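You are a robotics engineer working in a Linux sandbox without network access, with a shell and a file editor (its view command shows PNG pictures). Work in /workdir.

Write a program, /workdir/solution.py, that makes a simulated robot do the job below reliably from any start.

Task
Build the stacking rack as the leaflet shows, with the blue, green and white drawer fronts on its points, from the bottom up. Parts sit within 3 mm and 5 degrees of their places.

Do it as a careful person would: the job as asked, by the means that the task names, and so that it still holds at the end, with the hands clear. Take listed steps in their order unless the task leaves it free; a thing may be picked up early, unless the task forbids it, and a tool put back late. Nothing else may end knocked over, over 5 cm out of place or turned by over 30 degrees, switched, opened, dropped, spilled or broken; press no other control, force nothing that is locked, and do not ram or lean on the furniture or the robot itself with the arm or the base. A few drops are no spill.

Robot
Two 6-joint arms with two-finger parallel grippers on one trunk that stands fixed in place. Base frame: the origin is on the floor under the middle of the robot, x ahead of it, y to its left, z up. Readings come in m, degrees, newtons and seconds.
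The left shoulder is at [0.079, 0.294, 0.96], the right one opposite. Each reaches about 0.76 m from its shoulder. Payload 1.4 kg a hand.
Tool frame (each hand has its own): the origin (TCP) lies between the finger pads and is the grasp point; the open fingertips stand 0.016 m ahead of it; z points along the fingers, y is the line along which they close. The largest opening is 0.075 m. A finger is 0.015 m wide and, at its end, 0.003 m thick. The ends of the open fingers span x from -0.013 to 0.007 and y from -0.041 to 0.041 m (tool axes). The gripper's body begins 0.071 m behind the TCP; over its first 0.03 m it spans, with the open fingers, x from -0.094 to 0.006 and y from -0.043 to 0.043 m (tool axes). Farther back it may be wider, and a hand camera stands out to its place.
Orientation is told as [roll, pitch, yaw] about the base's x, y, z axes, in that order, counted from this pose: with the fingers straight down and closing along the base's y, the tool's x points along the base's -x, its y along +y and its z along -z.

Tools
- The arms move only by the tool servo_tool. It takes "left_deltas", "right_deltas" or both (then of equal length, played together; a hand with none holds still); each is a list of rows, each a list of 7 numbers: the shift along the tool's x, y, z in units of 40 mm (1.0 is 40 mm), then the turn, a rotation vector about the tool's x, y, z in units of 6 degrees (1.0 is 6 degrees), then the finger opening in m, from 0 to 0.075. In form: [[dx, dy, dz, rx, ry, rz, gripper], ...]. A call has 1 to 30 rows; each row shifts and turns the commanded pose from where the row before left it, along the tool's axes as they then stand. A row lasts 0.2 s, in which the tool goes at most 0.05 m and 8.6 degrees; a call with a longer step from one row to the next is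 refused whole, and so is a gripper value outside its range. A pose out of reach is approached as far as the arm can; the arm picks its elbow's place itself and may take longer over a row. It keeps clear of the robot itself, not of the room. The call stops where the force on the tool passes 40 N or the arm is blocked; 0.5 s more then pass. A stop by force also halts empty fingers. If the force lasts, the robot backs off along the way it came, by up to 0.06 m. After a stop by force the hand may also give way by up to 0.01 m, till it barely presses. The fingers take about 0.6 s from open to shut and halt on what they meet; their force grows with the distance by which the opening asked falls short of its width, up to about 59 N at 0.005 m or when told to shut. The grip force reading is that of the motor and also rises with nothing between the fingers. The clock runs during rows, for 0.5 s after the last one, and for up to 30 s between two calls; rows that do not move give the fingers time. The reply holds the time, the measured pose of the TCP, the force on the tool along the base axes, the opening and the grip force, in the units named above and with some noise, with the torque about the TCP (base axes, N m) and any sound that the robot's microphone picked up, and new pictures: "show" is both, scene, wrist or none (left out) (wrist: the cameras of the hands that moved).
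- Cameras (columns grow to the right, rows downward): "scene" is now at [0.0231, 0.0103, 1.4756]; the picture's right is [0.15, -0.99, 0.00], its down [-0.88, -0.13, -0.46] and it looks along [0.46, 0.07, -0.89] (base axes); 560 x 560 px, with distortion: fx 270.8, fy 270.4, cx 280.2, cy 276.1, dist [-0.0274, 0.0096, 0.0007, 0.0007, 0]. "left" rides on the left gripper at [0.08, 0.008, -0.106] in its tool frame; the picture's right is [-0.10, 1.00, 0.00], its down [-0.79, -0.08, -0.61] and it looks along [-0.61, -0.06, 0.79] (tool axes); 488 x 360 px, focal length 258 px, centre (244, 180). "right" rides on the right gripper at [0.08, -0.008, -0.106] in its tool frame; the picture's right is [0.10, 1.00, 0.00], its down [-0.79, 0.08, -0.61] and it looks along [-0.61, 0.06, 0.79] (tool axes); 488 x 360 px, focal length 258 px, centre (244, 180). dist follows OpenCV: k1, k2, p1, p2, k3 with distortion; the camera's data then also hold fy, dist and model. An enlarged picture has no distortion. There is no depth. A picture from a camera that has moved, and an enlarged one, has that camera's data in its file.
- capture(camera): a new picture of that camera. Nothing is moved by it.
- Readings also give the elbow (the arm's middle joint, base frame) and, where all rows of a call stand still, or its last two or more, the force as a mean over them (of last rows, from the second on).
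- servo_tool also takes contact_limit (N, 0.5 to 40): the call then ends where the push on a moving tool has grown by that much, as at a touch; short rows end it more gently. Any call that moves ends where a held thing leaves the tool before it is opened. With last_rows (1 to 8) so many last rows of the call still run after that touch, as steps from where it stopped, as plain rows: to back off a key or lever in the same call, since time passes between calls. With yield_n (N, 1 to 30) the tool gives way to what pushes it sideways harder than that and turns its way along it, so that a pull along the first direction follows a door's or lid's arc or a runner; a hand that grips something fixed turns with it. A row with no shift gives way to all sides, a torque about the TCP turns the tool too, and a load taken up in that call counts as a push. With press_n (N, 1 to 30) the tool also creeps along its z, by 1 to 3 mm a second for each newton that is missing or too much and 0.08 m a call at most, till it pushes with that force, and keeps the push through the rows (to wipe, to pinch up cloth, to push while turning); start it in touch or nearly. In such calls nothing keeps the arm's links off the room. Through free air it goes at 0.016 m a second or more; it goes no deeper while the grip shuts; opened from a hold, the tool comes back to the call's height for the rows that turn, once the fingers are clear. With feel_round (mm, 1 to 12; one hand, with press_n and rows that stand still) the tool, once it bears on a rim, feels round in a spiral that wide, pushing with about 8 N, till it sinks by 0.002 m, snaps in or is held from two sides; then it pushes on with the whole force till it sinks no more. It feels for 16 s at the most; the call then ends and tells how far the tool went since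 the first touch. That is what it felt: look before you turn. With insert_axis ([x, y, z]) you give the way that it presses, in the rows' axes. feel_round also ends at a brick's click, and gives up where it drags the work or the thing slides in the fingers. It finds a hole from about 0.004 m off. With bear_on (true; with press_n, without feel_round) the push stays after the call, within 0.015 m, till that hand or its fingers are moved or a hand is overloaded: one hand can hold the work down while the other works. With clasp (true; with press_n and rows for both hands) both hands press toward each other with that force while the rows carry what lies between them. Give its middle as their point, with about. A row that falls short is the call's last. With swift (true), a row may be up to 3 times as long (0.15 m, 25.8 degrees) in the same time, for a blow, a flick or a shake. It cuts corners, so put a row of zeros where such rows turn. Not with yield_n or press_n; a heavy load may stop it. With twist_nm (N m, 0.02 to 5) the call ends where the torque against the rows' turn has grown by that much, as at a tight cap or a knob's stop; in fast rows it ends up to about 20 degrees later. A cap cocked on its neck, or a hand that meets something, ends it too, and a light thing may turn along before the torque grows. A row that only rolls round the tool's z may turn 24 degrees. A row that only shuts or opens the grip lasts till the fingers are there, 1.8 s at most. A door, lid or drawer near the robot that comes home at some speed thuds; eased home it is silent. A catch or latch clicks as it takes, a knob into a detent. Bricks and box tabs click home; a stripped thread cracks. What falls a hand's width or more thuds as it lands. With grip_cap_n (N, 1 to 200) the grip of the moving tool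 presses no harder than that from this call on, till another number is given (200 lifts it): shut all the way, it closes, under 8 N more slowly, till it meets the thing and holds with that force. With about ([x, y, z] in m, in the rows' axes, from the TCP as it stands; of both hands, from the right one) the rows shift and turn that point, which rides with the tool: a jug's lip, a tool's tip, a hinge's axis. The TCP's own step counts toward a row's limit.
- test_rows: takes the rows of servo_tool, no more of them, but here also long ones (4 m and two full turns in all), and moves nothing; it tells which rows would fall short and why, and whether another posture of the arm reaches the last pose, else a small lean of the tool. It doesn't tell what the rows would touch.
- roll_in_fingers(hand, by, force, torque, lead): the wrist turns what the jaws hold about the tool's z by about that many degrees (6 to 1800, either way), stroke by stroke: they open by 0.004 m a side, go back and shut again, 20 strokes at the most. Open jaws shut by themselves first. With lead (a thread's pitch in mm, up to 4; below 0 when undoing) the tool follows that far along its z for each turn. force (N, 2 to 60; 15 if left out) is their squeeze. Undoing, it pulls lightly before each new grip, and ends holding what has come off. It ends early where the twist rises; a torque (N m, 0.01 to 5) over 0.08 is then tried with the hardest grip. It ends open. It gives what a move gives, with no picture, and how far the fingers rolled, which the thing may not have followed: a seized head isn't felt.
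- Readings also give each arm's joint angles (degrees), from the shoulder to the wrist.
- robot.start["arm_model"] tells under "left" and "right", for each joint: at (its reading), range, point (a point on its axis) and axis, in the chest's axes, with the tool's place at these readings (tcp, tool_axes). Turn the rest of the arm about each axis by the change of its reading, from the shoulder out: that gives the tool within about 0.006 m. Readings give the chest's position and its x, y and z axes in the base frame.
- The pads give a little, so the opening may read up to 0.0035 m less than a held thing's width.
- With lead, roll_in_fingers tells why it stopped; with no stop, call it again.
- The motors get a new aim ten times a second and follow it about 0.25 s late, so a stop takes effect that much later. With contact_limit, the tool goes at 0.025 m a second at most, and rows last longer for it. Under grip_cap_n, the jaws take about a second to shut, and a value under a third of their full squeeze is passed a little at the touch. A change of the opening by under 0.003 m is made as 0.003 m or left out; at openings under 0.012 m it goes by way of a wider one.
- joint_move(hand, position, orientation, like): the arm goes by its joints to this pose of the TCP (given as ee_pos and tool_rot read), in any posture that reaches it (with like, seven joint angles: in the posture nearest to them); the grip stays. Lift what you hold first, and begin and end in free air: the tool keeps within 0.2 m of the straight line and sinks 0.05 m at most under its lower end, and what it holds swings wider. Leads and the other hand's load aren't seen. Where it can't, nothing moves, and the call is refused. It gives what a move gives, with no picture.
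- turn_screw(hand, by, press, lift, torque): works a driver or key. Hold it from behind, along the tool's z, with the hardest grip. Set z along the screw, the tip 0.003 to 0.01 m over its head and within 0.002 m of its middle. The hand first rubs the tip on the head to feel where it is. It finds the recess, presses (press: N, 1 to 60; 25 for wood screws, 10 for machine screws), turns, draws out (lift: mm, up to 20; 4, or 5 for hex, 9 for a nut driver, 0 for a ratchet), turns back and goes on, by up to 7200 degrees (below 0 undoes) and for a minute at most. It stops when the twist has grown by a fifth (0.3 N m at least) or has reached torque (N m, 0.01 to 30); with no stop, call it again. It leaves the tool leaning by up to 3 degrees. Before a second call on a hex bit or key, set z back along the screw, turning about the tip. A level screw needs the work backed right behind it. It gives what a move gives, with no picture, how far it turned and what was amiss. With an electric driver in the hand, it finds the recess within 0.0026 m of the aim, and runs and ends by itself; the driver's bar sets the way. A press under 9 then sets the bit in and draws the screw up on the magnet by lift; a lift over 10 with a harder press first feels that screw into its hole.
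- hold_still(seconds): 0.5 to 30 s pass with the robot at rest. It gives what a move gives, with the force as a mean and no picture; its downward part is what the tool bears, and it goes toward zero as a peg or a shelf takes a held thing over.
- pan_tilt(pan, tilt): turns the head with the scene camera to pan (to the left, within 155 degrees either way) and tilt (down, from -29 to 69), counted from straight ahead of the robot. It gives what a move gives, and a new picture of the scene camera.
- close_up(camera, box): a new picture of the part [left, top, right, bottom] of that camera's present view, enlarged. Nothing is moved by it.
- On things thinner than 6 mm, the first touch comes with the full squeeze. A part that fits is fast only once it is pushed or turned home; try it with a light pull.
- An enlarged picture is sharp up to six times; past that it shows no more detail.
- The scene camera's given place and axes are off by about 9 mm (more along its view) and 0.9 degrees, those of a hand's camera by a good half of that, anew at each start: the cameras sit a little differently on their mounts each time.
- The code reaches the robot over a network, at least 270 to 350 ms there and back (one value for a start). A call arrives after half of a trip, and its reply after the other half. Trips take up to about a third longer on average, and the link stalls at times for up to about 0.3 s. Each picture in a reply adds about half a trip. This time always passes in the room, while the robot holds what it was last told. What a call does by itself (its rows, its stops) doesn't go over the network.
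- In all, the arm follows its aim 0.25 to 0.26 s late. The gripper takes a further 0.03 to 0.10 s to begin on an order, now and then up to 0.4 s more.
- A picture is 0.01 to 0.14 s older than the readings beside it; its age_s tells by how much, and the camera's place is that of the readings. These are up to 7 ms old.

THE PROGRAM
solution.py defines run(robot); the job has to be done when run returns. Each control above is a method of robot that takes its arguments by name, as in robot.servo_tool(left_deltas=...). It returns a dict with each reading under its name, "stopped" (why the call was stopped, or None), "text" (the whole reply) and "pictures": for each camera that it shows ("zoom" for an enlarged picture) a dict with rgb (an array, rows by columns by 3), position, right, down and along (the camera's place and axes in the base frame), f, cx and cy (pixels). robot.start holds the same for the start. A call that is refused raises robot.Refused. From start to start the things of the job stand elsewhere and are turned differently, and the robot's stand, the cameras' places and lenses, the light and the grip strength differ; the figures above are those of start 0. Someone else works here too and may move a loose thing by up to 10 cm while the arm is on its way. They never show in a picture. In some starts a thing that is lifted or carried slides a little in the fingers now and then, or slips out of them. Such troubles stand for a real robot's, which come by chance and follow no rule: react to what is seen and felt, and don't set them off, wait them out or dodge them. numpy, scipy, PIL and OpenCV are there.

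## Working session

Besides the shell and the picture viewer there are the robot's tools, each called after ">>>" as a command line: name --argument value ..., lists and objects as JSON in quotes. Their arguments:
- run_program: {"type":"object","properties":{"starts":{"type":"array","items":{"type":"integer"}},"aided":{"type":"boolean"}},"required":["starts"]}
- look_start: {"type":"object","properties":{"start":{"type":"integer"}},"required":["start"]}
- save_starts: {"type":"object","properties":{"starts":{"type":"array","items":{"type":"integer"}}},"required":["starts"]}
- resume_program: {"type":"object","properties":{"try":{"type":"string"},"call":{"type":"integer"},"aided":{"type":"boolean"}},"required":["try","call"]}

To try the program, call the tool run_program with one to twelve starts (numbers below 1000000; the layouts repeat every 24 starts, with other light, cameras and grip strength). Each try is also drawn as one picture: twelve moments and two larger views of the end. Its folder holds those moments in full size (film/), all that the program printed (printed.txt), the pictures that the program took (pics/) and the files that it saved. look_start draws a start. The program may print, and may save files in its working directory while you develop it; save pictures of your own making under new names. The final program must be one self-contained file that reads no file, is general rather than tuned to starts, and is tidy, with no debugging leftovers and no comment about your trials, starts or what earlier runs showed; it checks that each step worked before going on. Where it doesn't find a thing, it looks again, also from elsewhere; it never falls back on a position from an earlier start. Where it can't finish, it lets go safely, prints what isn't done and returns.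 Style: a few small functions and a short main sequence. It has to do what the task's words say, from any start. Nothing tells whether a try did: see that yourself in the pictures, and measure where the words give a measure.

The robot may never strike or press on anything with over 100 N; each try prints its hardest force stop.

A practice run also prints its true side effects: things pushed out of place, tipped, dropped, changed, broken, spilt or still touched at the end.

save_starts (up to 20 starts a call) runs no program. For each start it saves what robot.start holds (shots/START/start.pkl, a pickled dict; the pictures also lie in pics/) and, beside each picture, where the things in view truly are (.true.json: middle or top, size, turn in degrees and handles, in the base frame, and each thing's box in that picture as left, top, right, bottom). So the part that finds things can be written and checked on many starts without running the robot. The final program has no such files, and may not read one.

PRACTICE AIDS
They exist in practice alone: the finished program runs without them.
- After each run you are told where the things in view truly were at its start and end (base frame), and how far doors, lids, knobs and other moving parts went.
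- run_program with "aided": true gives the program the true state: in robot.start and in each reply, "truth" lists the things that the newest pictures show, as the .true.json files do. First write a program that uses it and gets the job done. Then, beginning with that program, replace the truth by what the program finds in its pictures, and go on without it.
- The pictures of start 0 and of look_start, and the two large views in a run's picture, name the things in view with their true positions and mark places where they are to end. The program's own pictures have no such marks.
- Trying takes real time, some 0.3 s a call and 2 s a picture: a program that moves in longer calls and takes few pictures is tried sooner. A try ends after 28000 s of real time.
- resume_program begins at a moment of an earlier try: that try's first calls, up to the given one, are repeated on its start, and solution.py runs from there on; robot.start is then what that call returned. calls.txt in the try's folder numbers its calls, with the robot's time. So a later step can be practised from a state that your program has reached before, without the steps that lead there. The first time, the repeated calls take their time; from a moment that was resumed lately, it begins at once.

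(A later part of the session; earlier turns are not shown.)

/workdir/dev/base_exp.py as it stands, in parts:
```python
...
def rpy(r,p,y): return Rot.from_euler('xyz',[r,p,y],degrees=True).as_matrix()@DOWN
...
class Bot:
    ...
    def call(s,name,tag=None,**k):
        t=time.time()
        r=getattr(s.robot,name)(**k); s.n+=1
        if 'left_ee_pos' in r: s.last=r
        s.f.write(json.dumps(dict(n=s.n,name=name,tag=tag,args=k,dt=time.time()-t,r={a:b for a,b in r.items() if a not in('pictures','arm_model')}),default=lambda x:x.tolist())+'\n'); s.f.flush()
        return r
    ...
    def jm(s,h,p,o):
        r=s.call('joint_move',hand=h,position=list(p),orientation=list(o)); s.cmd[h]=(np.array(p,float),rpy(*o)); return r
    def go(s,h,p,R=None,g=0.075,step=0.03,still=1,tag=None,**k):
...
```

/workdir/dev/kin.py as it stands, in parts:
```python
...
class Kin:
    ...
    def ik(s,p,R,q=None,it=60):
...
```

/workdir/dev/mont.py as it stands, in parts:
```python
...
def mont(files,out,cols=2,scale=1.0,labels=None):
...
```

>>> run_program --starts '[24,25,26,27,28,29,30,31,32,33,34,35]' --aided true

```text
start 24: the program ran to its end; ended at 12 s after 8 calls; force stops 0; side effects: none; picture: runs/006_start24/film.png
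truly, at the start (base frame, m): rack base middle [0.588, 0.299, 0.764], turned -93.0 degrees; pointed rail middle [0.446, 0.032, 0.751], turned 77.0 degrees; pointed rail middle [0.564, -0.056, 0.751], turned -94.0 degrees; blue slab front middle [0.524, 0.576, 0.761], turned -86.0 degrees; rack post middle [0.37, -0.079, 0.785], turned -122.0 degrees; rack post middle [0.426, -0.054, 0.785], turned -61.0 degrees; rack post middle [0.517, -0.158, 0.785], turned -93.0 degrees; rack post middle [0.627, -0.151, 0.785], turned -101.0 degrees; pointed rail middle [0.486, 0.101, 0.751], turned -90.0 degrees; pointed rail middle [0.446, -0.306, 0.751], turned 77.0 degrees; green slab front middle [0.655, 0.57, 0.761], turned -84.0 degrees; rack post middle [0.404, -0.131, 0.785], turned -107.0 degrees; rack post middle [0.465, -0.166, 0.785], turned -115.0 degrees; rack post middle [0.507, -0.206, 0.785], turned -89.0 degrees; rack post middle [0.653, -0.212, 0.785], turned -54.0 degrees; pointed rail middle [0.765, 0.176, 0.751], turned 44.0 degrees
truly, at the end (base frame, m): rack base middle [0.588, 0.299, 0.764], turned -93.0 degrees; pointed rail middle [0.446, 0.032, 0.751], turned 77.0 degrees; pointed rail middle [0.564, -0.056, 0.751], turned -94.0 degrees; blue slab front middle [0.524, 0.576, 0.761], turned -86.0 degrees; rack post middle [0.37, -0.079, 0.785], turned -122.0 degrees; rack post middle [0.426, -0.054, 0.785], turned -61.0 degrees; rack post middle [0.517, -0.158, 0.785], turned -93.0 degrees; rack post middle [0.627, -0.151, 0.785], turned -101.0 degrees; pointed rail middle [0.486, 0.101, 0.751], turned -90.0 degrees; pointed rail middle [0.446, -0.306, 0.751], turned 77.0 degrees; green slab front middle [0.655, 0.57, 0.761], turned -84.0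 degrees; rack post middle [0.404, -0.131, 0.785], turned -107.0 degrees; rack post middle [0.465, -0.166, 0.785], turned -115.0 degrees; rack post middle [0.507, -0.206, 0.785], turned -89.0 degrees; rack post middle [0.653, -0.212, 0.785], turned -54.0 degrees; pointed rail middle [0.765, 0.176, 0.751], turned 44.0 degrees

start 25: the program ran to its end; ended at 12 s after 8 calls; force stops 0; side effects: none; picture: runs/006_start25/film.png
truly, at the start (base frame, m): rack base middle [0.511, 0.203, 0.764], turned -97.0 degrees; pointed rail middle [0.293, -0.057, 0.751], turned 139.0 degrees; pointed rail middle [0.404, -0.068, 0.751], turned -3.0 degrees; blue slab front middle [0.429, 0.494, 0.761], turned -91.0 degrees; rack post middle [0.303, -0.165, 0.785], turned -85.0 degrees; rack post middle [0.386, -0.187, 0.785], turned -84.0 degrees; rack post middle [0.559, -0.199, 0.785], turned -91.0 degrees; rack post middle [0.475, -0.213, 0.785], turned -57.0 degrees; pointed rail middle [0.522, -0.346, 0.751], turned 36.0 degrees; pointed rail middle [0.473, -0.036, 0.751], turned -2.0 degrees; green slab front middle [0.579, 0.534, 0.761], turned -91.0 degrees; rack post middle [0.259, -0.22, 0.785], turned -106.0 degrees; rack post middle [0.314, -0.286, 0.785], turned -72.0 degrees; rack post middle [0.373, -0.289, 0.785], turned -110.0 degrees; rack post middle [0.4, -0.242, 0.785], turned -75.0 degrees; pointed rail middle [0.531, -0.071, 0.751], turned 175.0 degrees
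truly, at the end (base frame, m): rack base middle [0.511, 0.203, 0.764], turned -97.0 degrees; pointed rail middle [0.293, -0.057, 0.751], turned 139.0 degrees; pointed rail middle [0.404, -0.068, 0.751], turned -3.0 degrees; blue slab front middle [0.429, 0.494, 0.761], turned -91.0 degrees; rack post middle [0.303, -0.165, 0.785], turned -85.0 degrees; rack post middle [0.386, -0.187, 0.785], turned -84.0 degrees; rack post middle [0.559, -0.199, 0.785], turned -91.0 degrees; rack post middle [0.475, -0.213, 0.785], turned -57.0 degrees; pointed rail middle [0.522, -0.346, 0.751], turned 36.0 degrees; pointed rail middle [0.473, -0.036, 0.751], turned -2.0 degrees; green slab front middle [0.579, 0.534, 0.761], turned -91.0 degrees; rack post middle [0.259, -0.22, 0.785], turned -106.0 degrees; rack post middle [0.314, -0.286, 0.785], turned -72.0 degrees; rack post middle [0.373, -0.289, 0.785], turned -110.0 degrees; rack post middle [0.4, -0.242, 0.785], turned -75.0 degrees; pointed rail middle [0.531, -0.071, 0.751], turned 175.0 degrees

start 26: the program ran to its end; ended at 11 s after 8 calls; force stops 0; side effects: none; picture: runs/006_start26/film.png
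truly, at the start (base frame, m): rack base middle [0.51, 0.265, 0.764], turned -91.0 degrees; pointed rail middle [0.337, -0.011, 0.751], turned -1.0 degrees; pointed rail middle [0.441, 0.049, 0.751], turned 12.0 degrees; blue slab front middle [0.473, 0.554, 0.761], turned -89.0 degrees; rack post middle [0.451, -0.068, 0.785], turned -108.0 degrees; rack post middle [0.376, -0.139, 0.785], turned -107.0 degrees; rack post middle [0.46, -0.132, 0.785], turned -86.0 degrees; rack post middle [0.602, -0.062, 0.785], turned -119.0 degrees; pointed rail middle [0.702, 0.044, 0.751], turned -6.0 degrees; pointed rail middle [0.503, 0.033, 0.751], turned 2.0 degrees; green slab front middle [0.624, 0.575, 0.761], turned -86.0 degrees; rack post middle [0.297, -0.127, 0.785], turned -103.0 degrees; rack post middle [0.426, -0.243, 0.785], turned -69.0 degrees; rack post middle [0.626, -0.135, 0.785], turned -101.0 degrees; rack post middle [0.536, -0.209, 0.785], turned -67.0 degrees; pointed rail middle [0.613, 0.054, 0.751], turned -1.0 degrees
truly, at the end (base frame, m): rack base middle [0.51, 0.265, 0.764], turned -91.0 degrees; pointed rail middle [0.337, -0.011, 0.751], turned -1.0 degrees; pointed rail middle [0.441, 0.049, 0.751], turned 12.0 degrees; blue slab front middle [0.473, 0.554, 0.761], turned -89.0 degrees; rack post middle [0.451, -0.068, 0.785], turned -108.0 degrees; rack post middle [0.376, -0.139, 0.785], turned -107.0 degrees; rack post middle [0.46, -0.132, 0.785], turned -86.0 degrees; rack post middle [0.602, -0.062, 0.785], turned -119.0 degrees; pointed rail middle [0.702, 0.044, 0.751], turned -6.0 degrees; pointed rail middle [0.503, 0.033, 0.751], turned 2.0 degrees; green slab front middle [0.624, 0.575, 0.761], turned -86.0 degrees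; rack post middle [0.297, -0.127, 0.785], turned -103.0 degrees; rack post middle [0.426, -0.243, 0.785], turned -69.0 degrees; rack post middle [0.626, -0.135, 0.785], turned -101.0 degrees; rack post middle [0.536, -0.209, 0.785], turned -67.0 degrees; pointed rail middle [0.613, 0.054, 0.751], turned -1.0 degrees

start 27: the program ran to its end; ended at 11 s after 8 calls; force stops 0; side effects: none; picture: runs/006_start27/film.png
truly, at the start (base frame, m): rack base middle [0.495, 0.3, 0.764], turned -90.0 degrees; pointed rail middle [0.356, 0.051, 0.751], turned 19.0 degrees; pointed rail middle [0.286, -0.004, 0.751], turned 1.0 degrees; blue slab front middle [0.479, 0.636, 0.761], turned -87.0 degrees; rack post middle [0.344, -0.107, 0.785], turned -118.0 degrees; rack post middle [0.446, -0.108, 0.785], turned -99.0 degrees; rack post middle [0.509, -0.094, 0.785], turned -107.0 degrees; rack post middle [0.558, -0.102, 0.785], turned -77.0 degrees; pointed rail middle [0.457, 0.013, 0.751], turned 156.0 degrees; pointed rail middle [0.75, 0.241, 0.751], turned -112.0 degrees; green slab front middle [0.62, 0.657, 0.761], turned -101.0 degrees; rack post middle [0.35, -0.172, 0.785], turned -80.0 degrees; rack post middle [0.491, -0.198, 0.785], turned -86.0 degrees; rack post middle [0.618, -0.15, 0.785], turned -67.0 degrees; rack post middle [0.569, -0.163, 0.785], turned -77.0 degrees; pointed rail middle [0.549, 0.037, 0.751], turned 169.0 degrees
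truly, at the end (base frame, m): rack base middle [0.495, 0.3, 0.764], turned -90.0 degrees; pointed rail middle [0.356, 0.051, 0.751], turned 19.0 degrees; pointed rail middle [0.286, -0.004, 0.751], turned 1.0 degrees; blue slab front middle [0.479, 0.636, 0.761], turned -87.0 degrees; rack post middle [0.344, -0.107, 0.785], turned -118.0 degrees; rack post middle [0.446, -0.108, 0.785], turned -99.0 degrees; rack post middle [0.509, -0.094, 0.785], turned -107.0 degrees; rack post middle [0.558, -0.102, 0.785], turned -77.0 degrees; pointed rail middle [0.457, 0.013, 0.751], turned 156.0 degrees; pointed rail middle [0.75, 0.241, 0.751], turned -112.0 degrees; green slab front middle [0.62, 0.657, 0.761], turned -101.0 degrees; rack post middle [0.35, -0.172, 0.785], turned -80.0 degrees; rack post middle [0.491, -0.198, 0.785], turned -86.0 degrees; rack post middle [0.618, -0.15, 0.785], turned -67.0 degrees; rack post middle [0.569, -0.163, 0.785], turned -77.0 degrees; pointed rail middle [0.549, 0.037, 0.751], turned 169.0 degrees

start 28: the program ran to its end; ended at 12 s after 8 calls; force stops 0; side effects: none; picture: runs/006_start28/film.png
truly, at the start (base frame, m): rack base middle [0.57, 0.265, 0.764], turned 2.0 degrees; pointed rail middle [0.325, 0.021, 0.751], turned 6.0 degrees; pointed rail middle [0.396, 0.04, 0.751], turned 1.0 degrees; blue slab front middle [0.472, 0.659, 0.761], turned -87.0 degrees; rack post middle [0.339, -0.092, 0.785], turned -86.0 degrees; rack post middle [0.407, -0.104, 0.785], turned -94.0 degrees; rack post middle [0.544, 0.013, 0.785], turned -88.0 degrees; rack post middle [0.59, 0.026, 0.785], turned -115.0 degrees; pointed rail middle [0.452, -0.004, 0.751], turned -2.0 degrees; pointed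 rail middle [0.5, 0.018, 0.751], turned -2.0 degrees; green slab front middle [0.615, 0.64, 0.761], turned -74.0 degrees; rack post middle [0.363, -0.19, 0.785], turned -90.0 degrees; rack post middle [0.41, -0.195, 0.785], turned -115.0 degrees; rack post middle [0.537, -0.095, 0.785], turned -100.0 degrees; rack post middle [0.496, -0.166, 0.785], turned -94.0 degrees; pointed rail middle [0.739, 0.092, 0.751], turned -130.0 degrees
truly, at the end (base frame, m): rack base middle [0.57, 0.265, 0.764], turned 2.0 degrees; pointed rail middle [0.325, 0.021, 0.751], turned 6.0 degrees; pointed rail middle [0.396, 0.04, 0.751], turned 1.0 degrees; blue slab front middle [0.472, 0.659, 0.761], turned -87.0 degrees; rack post middle [0.339, -0.092, 0.785], turned -86.0 degrees; rack post middle [0.407, -0.104, 0.785], turned -94.0 degrees; rack post middle [0.544, 0.013, 0.785], turned -88.0 degrees; rack post middle [0.59, 0.026, 0.785], turned -115.0 degrees; pointed rail middle [0.452, -0.004, 0.751], turned -2.0 degrees; pointed rail middle [0.5, 0.018, 0.751], turned -2.0 degrees; green slab front middle [0.615, 0.64, 0.761], turned -74.0 degrees; rack post middle [0.363, -0.19, 0.785], turned -90.0 degrees; rack post middle [0.41, -0.195, 0.785], turned -115.0 degrees; rack post middle [0.537, -0.095, 0.785], turned -100.0 degrees; rack post middle [0.496, -0.166, 0.785], turned -94.0 degrees; pointed rail middle [0.739, 0.092, 0.751], turned -130.0 degrees

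start 29: the program ran to its end; ended at 11 s after 8 calls; force stops 0; side effects: none; picture: runs/006_start29/film.png
truly, at the start (base frame, m): rack base middle [0.502, 0.299, 0.764], turned -92.0 degrees; pointed rail middle [0.316, 0.012, 0.751], turned 18.0 degrees; pointed rail middle [0.398, 0.024, 0.751], turned -4.0 degrees; blue slab front middle [0.492, 0.664, 0.761], turned -102.0 degrees; rack post middle [0.349, -0.108, 0.785], turned -88.0 degrees; rack post middle [0.481, -0.046, 0.785], turned -100.0 degrees; rack post middle [0.43, -0.092, 0.785], turned -75.0 degrees; rack post middle [0.549, -0.1, 0.785], turned -105.0 degrees; pointed rail middle [0.549, 0.082, 0.751], turned 29.0 degrees; pointed rail middle [0.352, -0.157, 0.751], turned 84.0 degrees; green slab front middle [0.642, 0.654, 0.761], turned -85.0 degrees; rack post middle [0.412, -0.208, 0.785], turned -87.0 degrees; rack post middle [0.487, -0.208, 0.785], turned -86.0 degrees; rack post middle [0.494, -0.118, 0.785], turned -58.0 degrees; rack post middle [0.573, -0.148, 0.785], turned -115.0 degrees; pointed rail middle [0.761, 0.082, 0.751], turned -65.0 degrees
truly, at the end (base frame, m): rack base middle [0.502, 0.299, 0.764], turned -92.0 degrees; pointed rail middle [0.316, 0.012, 0.751], turned 18.0 degrees; pointed rail middle [0.398, 0.024, 0.751], turned -4.0 degrees; blue slab front middle [0.492, 0.664, 0.761], turned -102.0 degrees; rack post middle [0.349, -0.108, 0.785], turned -88.0 degrees; rack post middle [0.481, -0.046, 0.785], turned -100.0 degrees; rack post middle [0.43, -0.092, 0.785], turned -75.0 degrees; rack post middle [0.549, -0.1, 0.785], turned -105.0 degrees; pointed rail middle [0.549, 0.082, 0.751], turned 29.0 degrees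; pointed rail middle [0.352, -0.157, 0.751], turned 84.0 degrees; green slab front middle [0.642, 0.654, 0.761], turned -85.0 degrees; rack post middle [0.412, -0.208, 0.785], turned -87.0 degrees; rack post middle [0.487, -0.208, 0.785], turned -86.0 degrees; rack post middle [0.494, -0.118, 0.785], turned -58.0 degrees; rack post middle [0.573, -0.148, 0.785], turned -115.0 degrees; pointed rail middle [0.761, 0.082, 0.751], turned -65.0 degrees

start 30: the program ran to its end; ended at 12 s after 8 calls; force stops 0; side effects: none; picture: runs/006_start30/film.png
truly, at the start (base frame, m): rack base middle [0.547, 0.224, 0.764], turned -89.0 degrees; pointed rail middle [0.362, 0.011, 0.751], turned -9.0 degrees; pointed rail middle [0.397, -0.354, 0.751], turned 127.0 degrees; blue slab front middle [0.513, 0.502, 0.761], turned -90.0 degrees; rack post middle [0.366, -0.168, 0.785], turned -110.0 degrees; rack post middle [0.551, -0.073, 0.785], turned -117.0 degrees; rack post middle [0.629, -0.059, 0.785], turned -122.0 degrees; rack post middle [0.717, -0.099, 0.785], turned -56.0 degrees; pointed rail middle [0.456, -0.027, 0.751], turned 27.0 degrees; pointed rail middle [0.673, 0.19, 0.751], turned -174.0 degrees; green slab front middle [0.635, 0.485, 0.761], turned -82.0 degrees; rack post middle [0.341, -0.256, 0.785], turned -92.0 degrees; rack post middle [0.483, -0.254, 0.785], turned -104.0 degrees; rack post middle [0.536, -0.207, 0.785], turned -102.0 degrees; rack post middle [0.742, -0.221, 0.785], turned -80.0 degrees; pointed rail middle [0.639, 0.008, 0.751], turned -77.0 degrees
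truly, at the end (base frame, m): rack base middle [0.547, 0.224, 0.764], turned -89.0 degrees; pointed rail middle [0.362, 0.011, 0.751], turned -9.0 degrees; pointed rail middle [0.397, -0.354, 0.751], turned 127.0 degrees; blue slab front middle [0.513, 0.502, 0.761], turned -90.0 degrees; rack post middle [0.366, -0.168, 0.785], turned -110.0 degrees; rack post middle [0.551, -0.073, 0.785], turned -117.0 degrees; rack post middle [0.629, -0.059, 0.785], turned -122.0 degrees; rack post middle [0.717, -0.099, 0.785], turned -56.0 degrees; pointed rail middle [0.456, -0.027, 0.751], turned 27.0 degrees; pointed rail middle [0.673, 0.19, 0.751], turned -174.0 degrees; green slab front middle [0.635, 0.485, 0.761], turned -82.0 degrees; rack post middle [0.341, -0.256, 0.785], turned -92.0 degrees; rack post middle [0.483, -0.254, 0.785], turned -104.0 degrees; rack post middle [0.536, -0.207, 0.785], turned -102.0 degrees; rack post middle [0.742, -0.221, 0.785], turned -80.0 degrees; pointed rail middle [0.639, 0.008, 0.751], turned -77.0 degrees

start 31: the program ran to its end; ended at 11 s after 8 calls; force stops 0; side effects: none; picture: runs/006_start31/film.png
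truly, at the start (base frame, m): rack base middle [0.498, 0.26, 0.764], turned 88.0 degrees; pointed rail middle [0.313, 0.093, 0.751], turned -5.0 degrees; pointed rail middle [0.375, 0.05, 0.751], turned 2.0 degrees; blue slab front middle [0.472, 0.613, 0.761], turned -91.0 degrees; rack post middle [0.325, -0.106, 0.785], turned -80.0 degrees; rack post middle [0.371, -0.072, 0.785], turned -82.0 degrees; rack post middle [0.482, -0.1, 0.785], turned -104.0 degrees; rack post middle [0.524, -0.096, 0.785], turned -80.0 degrees; pointed rail middle [0.442, 0.04, 0.751], turned 0.0 degrees; pointed rail middle [0.477, -0.228, 0.751], turned 97.0 degrees; green slab front middle [0.591, 0.658, 0.761], turned -89.0 degrees; rack post middle [0.38, -0.15, 0.785], turned -98.0 degrees; rack post middle [0.316, -0.174, 0.785], turned -101.0 degrees; rack post middle [0.592, -0.072, 0.785], turned -103.0 degrees; rack post middle [0.502, -0.161, 0.785], turned -106.0 degrees; pointed rail middle [0.554, 0.059, 0.751], turned -116.0 degrees
truly, at the end (base frame, m): rack base middle [0.498, 0.26, 0.764], turned 88.0 degrees; pointed rail middle [0.313, 0.093, 0.751], turned -5.0 degrees; pointed rail middle [0.375, 0.05, 0.751], turned 2.0 degrees; blue slab front middle [0.472, 0.613, 0.761], turned -91.0 degrees; rack post middle [0.325, -0.106, 0.785], turned -80.0 degrees; rack post middle [0.371, -0.072, 0.785], turned -82.0 degrees; rack post middle [0.482, -0.1, 0.785], turned -104.0 degrees; rack post middle [0.524, -0.096, 0.785], turned -80.0 degrees; pointed rail middle [0.442, 0.04, 0.751], turned 0.0 degrees; pointed rail middle [0.477, -0.228, 0.751], turned 97.0 degrees; green slab front middle [0.591, 0.658, 0.761], turned -89.0 degrees; rack post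 middle [0.38, -0.15, 0.785], turned -98.0 degrees; rack post middle [0.316, -0.174, 0.785], turned -101.0 degrees; rack post middle [0.592, -0.072, 0.785], turned -103.0 degrees; rack post middle [0.502, -0.161, 0.785], turned -106.0 degrees; pointed rail middle [0.554, 0.059, 0.751], turned -116.0 degrees

start 32: the program ran to its end; ended at 13 s after 8 calls; force stops 0; side effects: none; picture: runs/006_start32/film.png
truly, at the start (base frame, m): rack base middle [0.738, 0.089, 0.764], turned -3.0 degrees; pointed rail middle [0.402, -0.417, 0.751], turned 78.0 degrees; pointed rail middle [0.387, -0.118, 0.751], turned 0.0 degrees; blue slab front middle [0.472, 0.465, 0.761], turned -90.0 degrees; rack post middle [0.333, -0.243, 0.785], turned -114.0 degrees; rack post middle [0.337, -0.162, 0.785], turned -97.0 degrees; rack post middle [0.439, -0.24, 0.785], turned -88.0 degrees; rack post middle [0.498, -0.203, 0.785], turned -71.0 degrees; pointed rail middle [0.487, -0.082, 0.751], turned 7.0 degrees; pointed rail middle [0.523, 0.143, 0.751], turned 173.0 degrees; green slab front middle [0.598, 0.482, 0.761], turned 100.0 degrees; rack post middle [0.373, -0.321, 0.785], turned -86.0 degrees; rack post middle [0.296, -0.289, 0.785], turned -90.0 degrees; rack post middle [0.539, -0.195, 0.785], turned -85.0 degrees; rack post middle [0.544, -0.351, 0.785], turned -76.0 degrees; pointed rail middle [0.785, -0.159, 0.751], turned 49.0 degrees
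truly, at the end (base frame, m): rack base middle [0.738, 0.089, 0.764], turned -3.0 degrees; pointed rail middle [0.402, -0.417, 0.751], turned 78.0 degrees; pointed rail middle [0.387, -0.118, 0.751], turned 0.0 degrees; blue slab front middle [0.472, 0.465, 0.761], turned -90.0 degrees; rack post middle [0.333, -0.243, 0.785], turned -114.0 degrees; rack post middle [0.337, -0.162, 0.785], turned -97.0 degrees; rack post middle [0.439, -0.24, 0.785], turned -88.0 degrees; rack post middle [0.498, -0.203, 0.785], turned -71.0 degrees; pointed rail middle [0.487, -0.082, 0.751], turned 7.0 degrees; pointed rail middle [0.523, 0.143, 0.751], turned 173.0 degrees; green slab front middle [0.598, 0.482, 0.761], turned 100.0 degrees; rack post middle [0.373, -0.321, 0.785], turned -86.0 degrees; rack post middle [0.296, -0.289, 0.785], turned -90.0 degrees; rack post middle [0.539, -0.195, 0.785], turned -85.0 degrees; rack post middle [0.544, -0.351, 0.785], turned -76.0 degrees; pointed rail middle [0.785, -0.159, 0.751], turned 49.0 degrees

start 33: the program ran to its end; ended at 12 s after 8 calls; force stops 0; side effects: none; picture: runs/006_start33/film.png
truly, at the start (base frame, m): rack base middle [0.519, 0.113, 0.764], turned -81.0 degrees; pointed rail middle [0.3, -0.081, 0.751], turned 3.0 degrees; pointed rail middle [0.365, -0.046, 0.751], turned 8.0 degrees; blue slab front middle [0.465, 0.417, 0.761], turned -91.0 degrees; rack post middle [0.371, -0.256, 0.785], turned -119.0 degrees; rack post middle [0.415, -0.236, 0.785], turned -79.0 degrees; rack post middle [0.5, -0.143, 0.785], turned -86.0 degrees; rack post middle [0.63, -0.194, 0.785], turned -80.0 degrees; pointed rail middle [0.43, -0.117, 0.751], turned -4.0 degrees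; pointed rail middle [0.759, 0.069, 0.751], turned 142.0 degrees; green slab front middle [0.614, 0.417, 0.761], turned -106.0 degrees; rack post middle [0.317, -0.244, 0.785], turned -127.0 degrees; rack post middle [0.469, -0.23, 0.785], turned -114.0 degrees; rack post middle [0.543, -0.226, 0.785], turned -74.0 degrees; rack post middle [0.513, -0.291, 0.785], turned -91.0 degrees; pointed rail middle [0.63, -0.096, 0.751], turned 89.0 degrees
truly, at the end (base frame, m): rack base middle [0.519, 0.113, 0.764], turned -81.0 degrees; pointed rail middle [0.3, -0.081, 0.751], turned 3.0 degrees; pointed rail middle [0.365, -0.046, 0.751], turned 8.0 degrees; blue slab front middle [0.465, 0.417, 0.761], turned -91.0 degrees; rack post middle [0.371, -0.256, 0.785], turned -119.0 degrees; rack post middle [0.415, -0.236, 0.785], turned -79.0 degrees; rack post middle [0.5, -0.143, 0.785], turned -86.0 degrees; rack post middle [0.63, -0.194, 0.785], turned -80.0 degrees; pointed rail middle [0.43, -0.117, 0.751], turned -4.0 degrees; pointed rail middle [0.759, 0.069, 0.751], turned 142.0 degrees; green slab front middle [0.614, 0.417, 0.761], turned -106.0 degrees; rack post middle [0.317, -0.244, 0.785], turned -127.0 degrees; rack post middle [0.469, -0.23, 0.785], turned -114.0 degrees; rack post middle [0.543, -0.226, 0.785], turned -74.0 degrees; rack post middle [0.513, -0.291, 0.785], turned -91.0 degrees; pointed rail middle [0.63, -0.096, 0.751], turned 89.0 degrees

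start 34: the program ran to its end; ended at 11 s after 8 calls; force stops 0; side effects: none; picture: runs/006_start34/film.png
truly, at the start (base frame, m): rack base middle [0.508, 0.174, 0.764], turned -85.0 degrees; pointed rail middle [0.307, -0.048, 0.751], turned 179.0 degrees; pointed rail middle [0.484, -0.426, 0.751], turned -102.0 degrees; blue slab front middle [0.477, 0.497, 0.761], turned -87.0 degrees; rack post middle [0.322, -0.236, 0.785], turned -106.0 degrees; rack post middle [0.393, -0.145, 0.785], turned -54.0 degrees; rack post middle [0.57, -0.193, 0.785], turned -92.0 degrees; rack post middle [0.491, -0.236, 0.785], turned -102.0 degrees; pointed rail middle [0.442, -0.11, 0.751], turned 0.0 degrees; pointed rail middle [0.777, -0.149, 0.751], turned -158.0 degrees; green slab front middle [0.595, 0.493, 0.761], turned -90.0 degrees; rack post middle [0.324, -0.294, 0.785], turned -84.0 degrees; rack post middle [0.517, -0.189, 0.785], turned -73.0 degrees; rack post middle [0.436, -0.268, 0.785], turned -88.0 degrees; rack post middle [0.628, -0.205, 0.785], turned -103.0 degrees; pointed rail middle [0.534, -0.057, 0.751], turned -150.0 degrees
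truly, at the end (base frame, m): rack base middle [0.508, 0.174, 0.764], turned -85.0 degrees; pointed rail middle [0.307, -0.048, 0.751], turned 179.0 degrees; pointed rail middle [0.484, -0.426, 0.751], turned -102.0 degrees; blue slab front middle [0.477, 0.497, 0.761], turned -87.0 degrees; rack post middle [0.322, -0.236, 0.785], turned -106.0 degrees; rack post middle [0.393, -0.145, 0.785], turned -54.0 degrees; rack post middle [0.57, -0.193, 0.785], turned -92.0 degrees; rack post middle [0.491, -0.236, 0.785], turned -102.0 degrees; pointed rail middle [0.442, -0.11, 0.751], turned 0.0 degrees; pointed rail middle [0.777, -0.149, 0.751], turned -158.0 degrees; green slab front middle [0.595, 0.493, 0.761], turned -90.0 degrees; rack post middle [0.324, -0.294, 0.785], turned -84.0 degrees; rack post middle [0.517, -0.189, 0.785], turned -73.0 degrees; rack post middle [0.436, -0.268, 0.785], turned -88.0 degrees; rack post middle [0.628, -0.205, 0.785], turned -103.0 degrees; pointed rail middle [0.534, -0.057, 0.751], turned -150.0 degrees

start 35: the program ran to its end; ended at 12 s after 8 calls; force stops 0; side effects: none; picture: runs/006_start35/film.png
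truly, at the start (base frame, m): rack base middle [0.494, 0.189, 0.764], turned 119.0 degrees; pointed rail middle [0.273, -0.015, 0.751], turned -171.0 degrees; pointed rail middle [0.334, -0.06, 0.751], turned 0.0 degrees; blue slab front middle [0.425, 0.543, 0.761], turned -88.0 degrees; rack post middle [0.266, -0.181, 0.785], turned -59.0 degrees; rack post middle [0.377, -0.084, 0.785], turned -83.0 degrees; rack post middle [0.441, -0.101, 0.785], turned -119.0 degrees; rack post middle [0.454, -0.211, 0.785], turned -110.0 degrees; pointed rail middle [0.576, -0.077, 0.751], turned 64.0 degrees; pointed rail middle [0.44, -0.364, 0.751], turned 117.0 degrees; green slab front middle [0.558, 0.475, 0.761], turned -81.0 degrees; rack post middle [0.266, -0.124, 0.785], turned -91.0 degrees; rack post middle [0.358, -0.257, 0.785], turned -68.0 degrees; rack post middle [0.538, -0.19, 0.785], turned -74.0 degrees; rack post middle [0.512, -0.247, 0.785], turned -62.0 degrees; pointed rail middle [0.662, -0.22, 0.751], turned -23.0 degrees
truly, at the end (base frame, m): rack base middle [0.494, 0.189, 0.764], turned 119.0 degrees; pointed rail middle [0.273, -0.015, 0.751], turned -171.0 degrees; pointed rail middle [0.334, -0.06, 0.751], turned 0.0 degrees; blue slab front middle [0.425, 0.543, 0.761], turned -88.0 degrees; rack post middle [0.266, -0.181, 0.785], turned -59.0 degrees; rack post middle [0.377, -0.084, 0.785], turned -83.0 degrees; rack post middle [0.441, -0.101, 0.785], turned -119.0 degrees; rack post middle [0.454, -0.211, 0.785], turned -110.0 degrees; pointed rail middle [0.576, -0.077, 0.751], turned 64.0 degrees; pointed rail middle [0.44, -0.364, 0.751], turned 117.0 degrees; green slab front middle [0.558, 0.475, 0.761], turned -81.0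 degrees; rack post middle [0.266, -0.124, 0.785], turned -91.0 degrees; rack post middle [0.358, -0.257, 0.785], turned -68.0 degrees; rack post middle [0.538, -0.19, 0.785], turned -74.0 degrees; rack post middle [0.512, -0.247, 0.785], turned -62.0 degrees; pointed rail middle [0.662, -0.22, 0.751], turned -23.0 degrees
```

```bash
cd /workdir/runs/; ls; ls $(ls -d */ | tail -1)/pics
```

```text
002_start1
003_start0
004_start0
005_start0
006_start24
006_start25
006_start26
006_start27
006_start28
006_start29
006_start30
006_start31
006_start32
006_start33
006_start34
006_start35
000_left.json
000_left.png
000_right.json
000_right.png
000_scene.json
000_scene.png
003_scene.json
003_scene.png
004_zoom.json
004_zoom.png
005_scene.json
005_scene.png
006_zoom.json
006_zoom.png
007_scene.json
007_scene.png
008_zoom.json
008_zoom.png
```

```bash
cd /workdir; cat > dev/ortho.py <<'EOF'
import numpy as np, cv2, json, glob
from PIL import Image
def load(png):
    d=json.load(open(png[:-4]+'.json')); d={k:(np.array(v) if isinstance(v,list) else v) for k,v in d.items()}
    d['rgb']=np.array(Image.open(png).convert('RGB')); return d
def proj(p,X):
    D=X-p['position']; z=D@p['along']; x=D@p['right']/z; y=D@p['down']/z
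    if 'dist' in p:
        k1,k2,p1,p2,k3=p['dist']; r=x*x+y*y; s=1+k1*r+k2*r*r
        x,y=x*s+2*p1*x*y+p2*(r+2*x*x),y*s+p1*(r+2*y*y)+2*p2*x*y
    return np.stack([p['f']*x+p['cx'],p.get('fy',p['f'])*y+p['cy']],-1)
def ortho(pics,res=0.0022,z=0.745):
    xs=np.arange(1.05,0.15,-res); ys=np.arange(0.95,-0.6,-res)
    X=np.stack([*np.meshgrid(xs,ys,indexing='ij'),np.full((len(xs),len(ys)),z)],-1)
    out=np.zeros(X.shape,np.uint8)
    for p in pics:
        uv=proj(p,X).astype(np.float32); h,w=p['rgb'].shape[:2]
        ok=(uv[...,0]>0)&(uv[...,0]<w-1)&(uv[...,1]>0)&(uv[...,1]<h-1)
        out[ok]=cv2.remap(p['rgb'],uv[...,0],uv[...,1],cv2.INTER_LINEAR)[ok]
    for sy in(0.3,-0.3):
        for r in (0.45,0.6,0.72):
            cv2.circle(out,(int((0.95-sy)/res),int((1.05-0.06)/res)),int(r/res),(0,255,255) if sy>0 else (255,0,255),1)
    return out
if __name__=='__main__':
    from mont import mont
    ims=[]
    for s in range(24,36):
        P=f'../runs/006_start{s}/pics/'
        ims.append(ortho([load(P+n+'.png') for n in('005_scene','008_zoom','004_zoom','006_zoom')]))
    mont(ims[:6],'../v/a.png',2,1,list(range(6))); mont(ims[6:],'../v/b.png',2,1,list(range(6,12)))
EOF
cd dev; python3 ortho.py
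```

```text
(no output)
```

View /workdir/v/a.png

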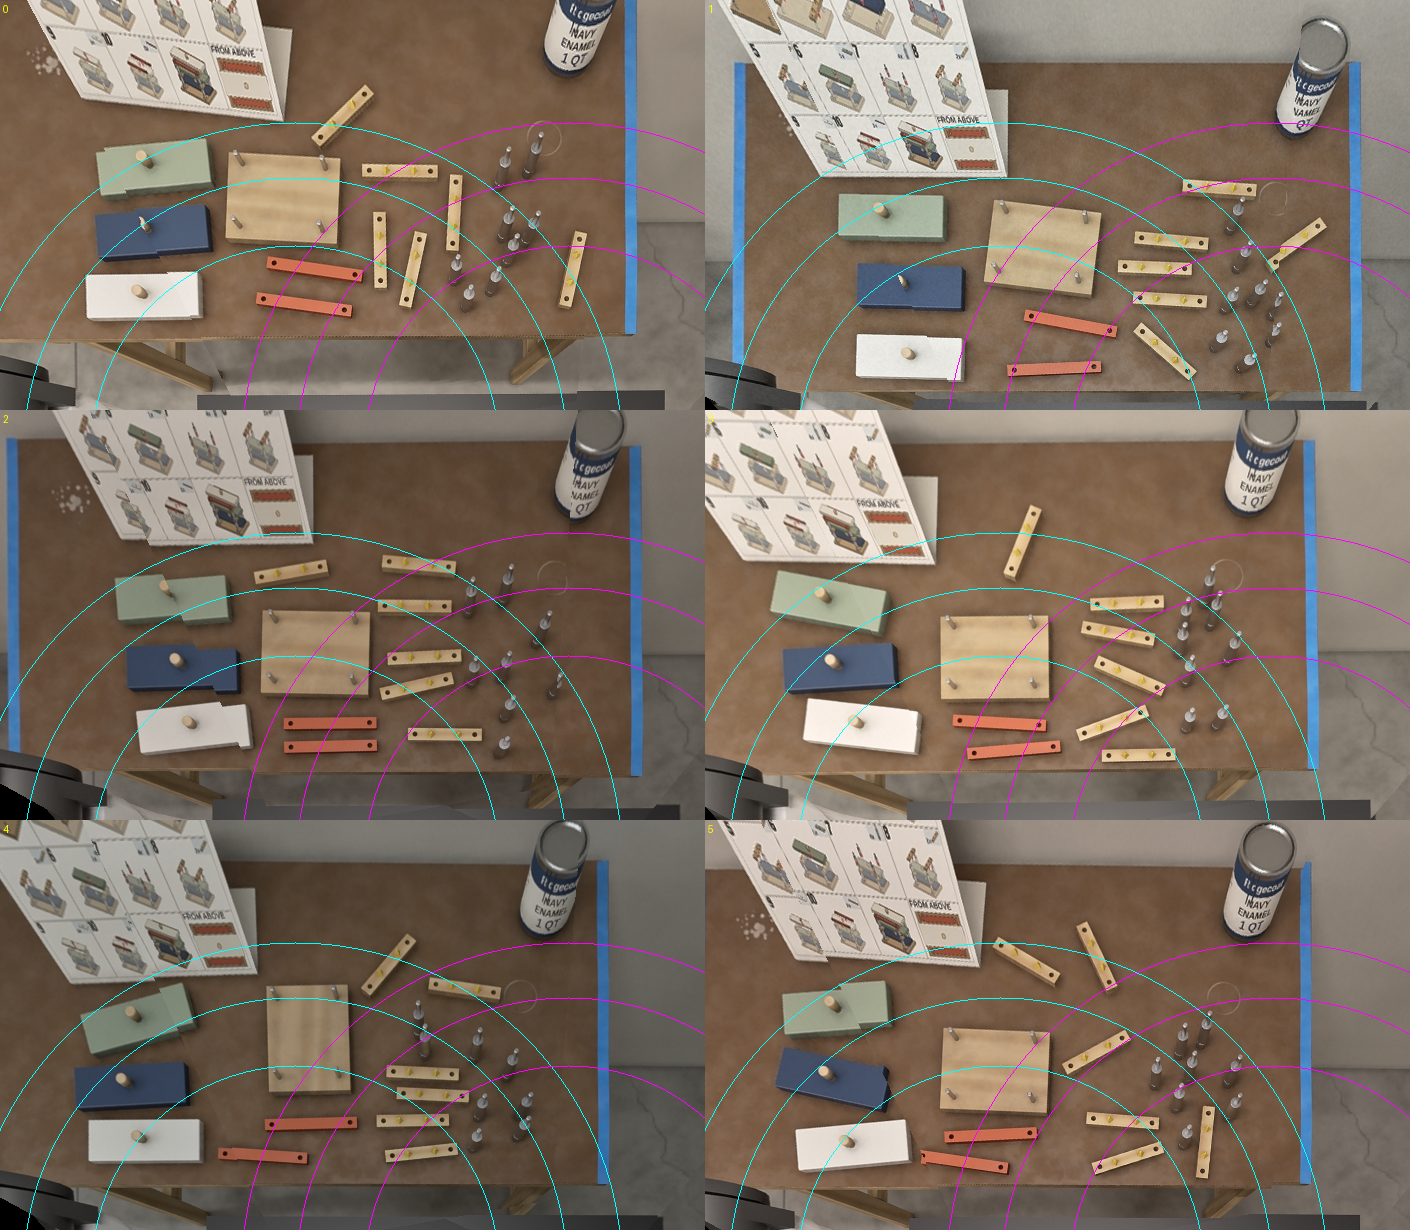

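View /workdir/v/b.png

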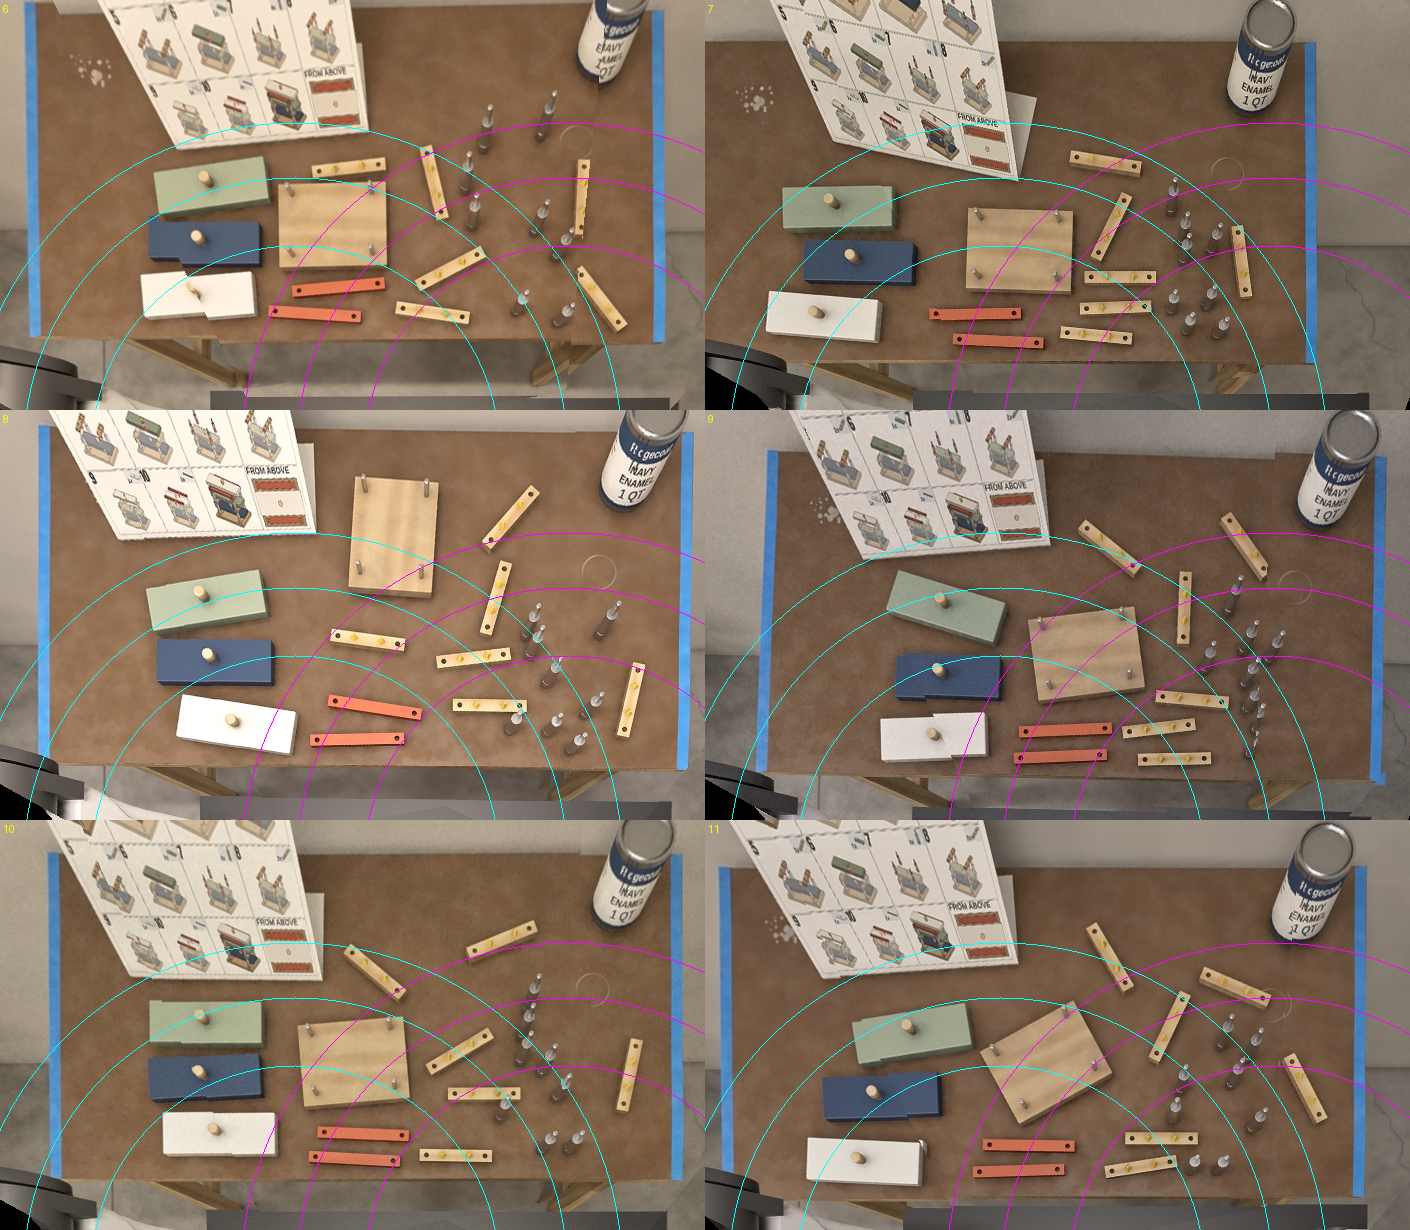

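```bash
cd /workdir; cat dev/base_exp.py > solution.py; sed -n '/^IDX/,/^if __name__/p' dev/kin.py | sed '$d' >> solution.py; cat >> solution.py <<'EOF'
def run(robot):
    b=Bot(robot); K=Kin(robot.start,'left')
    b.jm('right',[0.06,-0.62,1.0],[0,-10,-90])
    base=[t for t in robot.start['truth'] if t['name']=='rack base'][0]; c=np.array(base['centre'])
    b.jm('left',[0.40,0.30,0.95],[0,-10,0])
    rng=np.random.default_rng(1); n=0
    while n<30:
        R=rpy(rng.uniform(-15,15),rng.uniform(-30,15),rng.uniform(-70,70))
        d=rng.uniform(0.22,0.34)
        cam=c-R@np.array([-0.36,0,0.93])*d
        p=cam-R@np.array([0.08,0.008,-0.106])
        q,e=K.ik(p,R)
        if e>1e-4 or p[2]<0.86 or np.min(np.minimum(q-K.rng[:,0],K.rng[:,1]-q))<0.1: continue
        n+=1
        b.go('left',p,R,g=0.0 ,tag='cal',show='wrist',still=2)
        if n%10==0:
            for dv in ([0.02,0,0],[0,0.02,0],[0,0,0.02],[-0.02,0,0],[0,-0.02,0]):
                b.go('left',p+dv,R,g=0.0,still=0); b.go('left',p,R,g=0.0,tag='back',show='wrist',still=2)
    b.go('left',[0.36,0.1,1.0],rpy(0,-20,0))
    for o,g in (([0,-90,-60],0.075),([60,-60,-90],0.075),([0,-30,-90],0.075),([0,-20,20],0.075),([0,-20,20],0.0)):
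        try:
            b.jm('left',[0.40,0.0,1.03],o); b.go('left',[0.40,0.0,1.03],g=g,still=4)
        except robot.Refused as e: print(e); continue
        b.call('pan_tilt',pan=10,tilt=50)
        b.call('close_up',tag='grip',camera='scene',box=[160,160,400,400])
EOF
```

```text
(no output)
```

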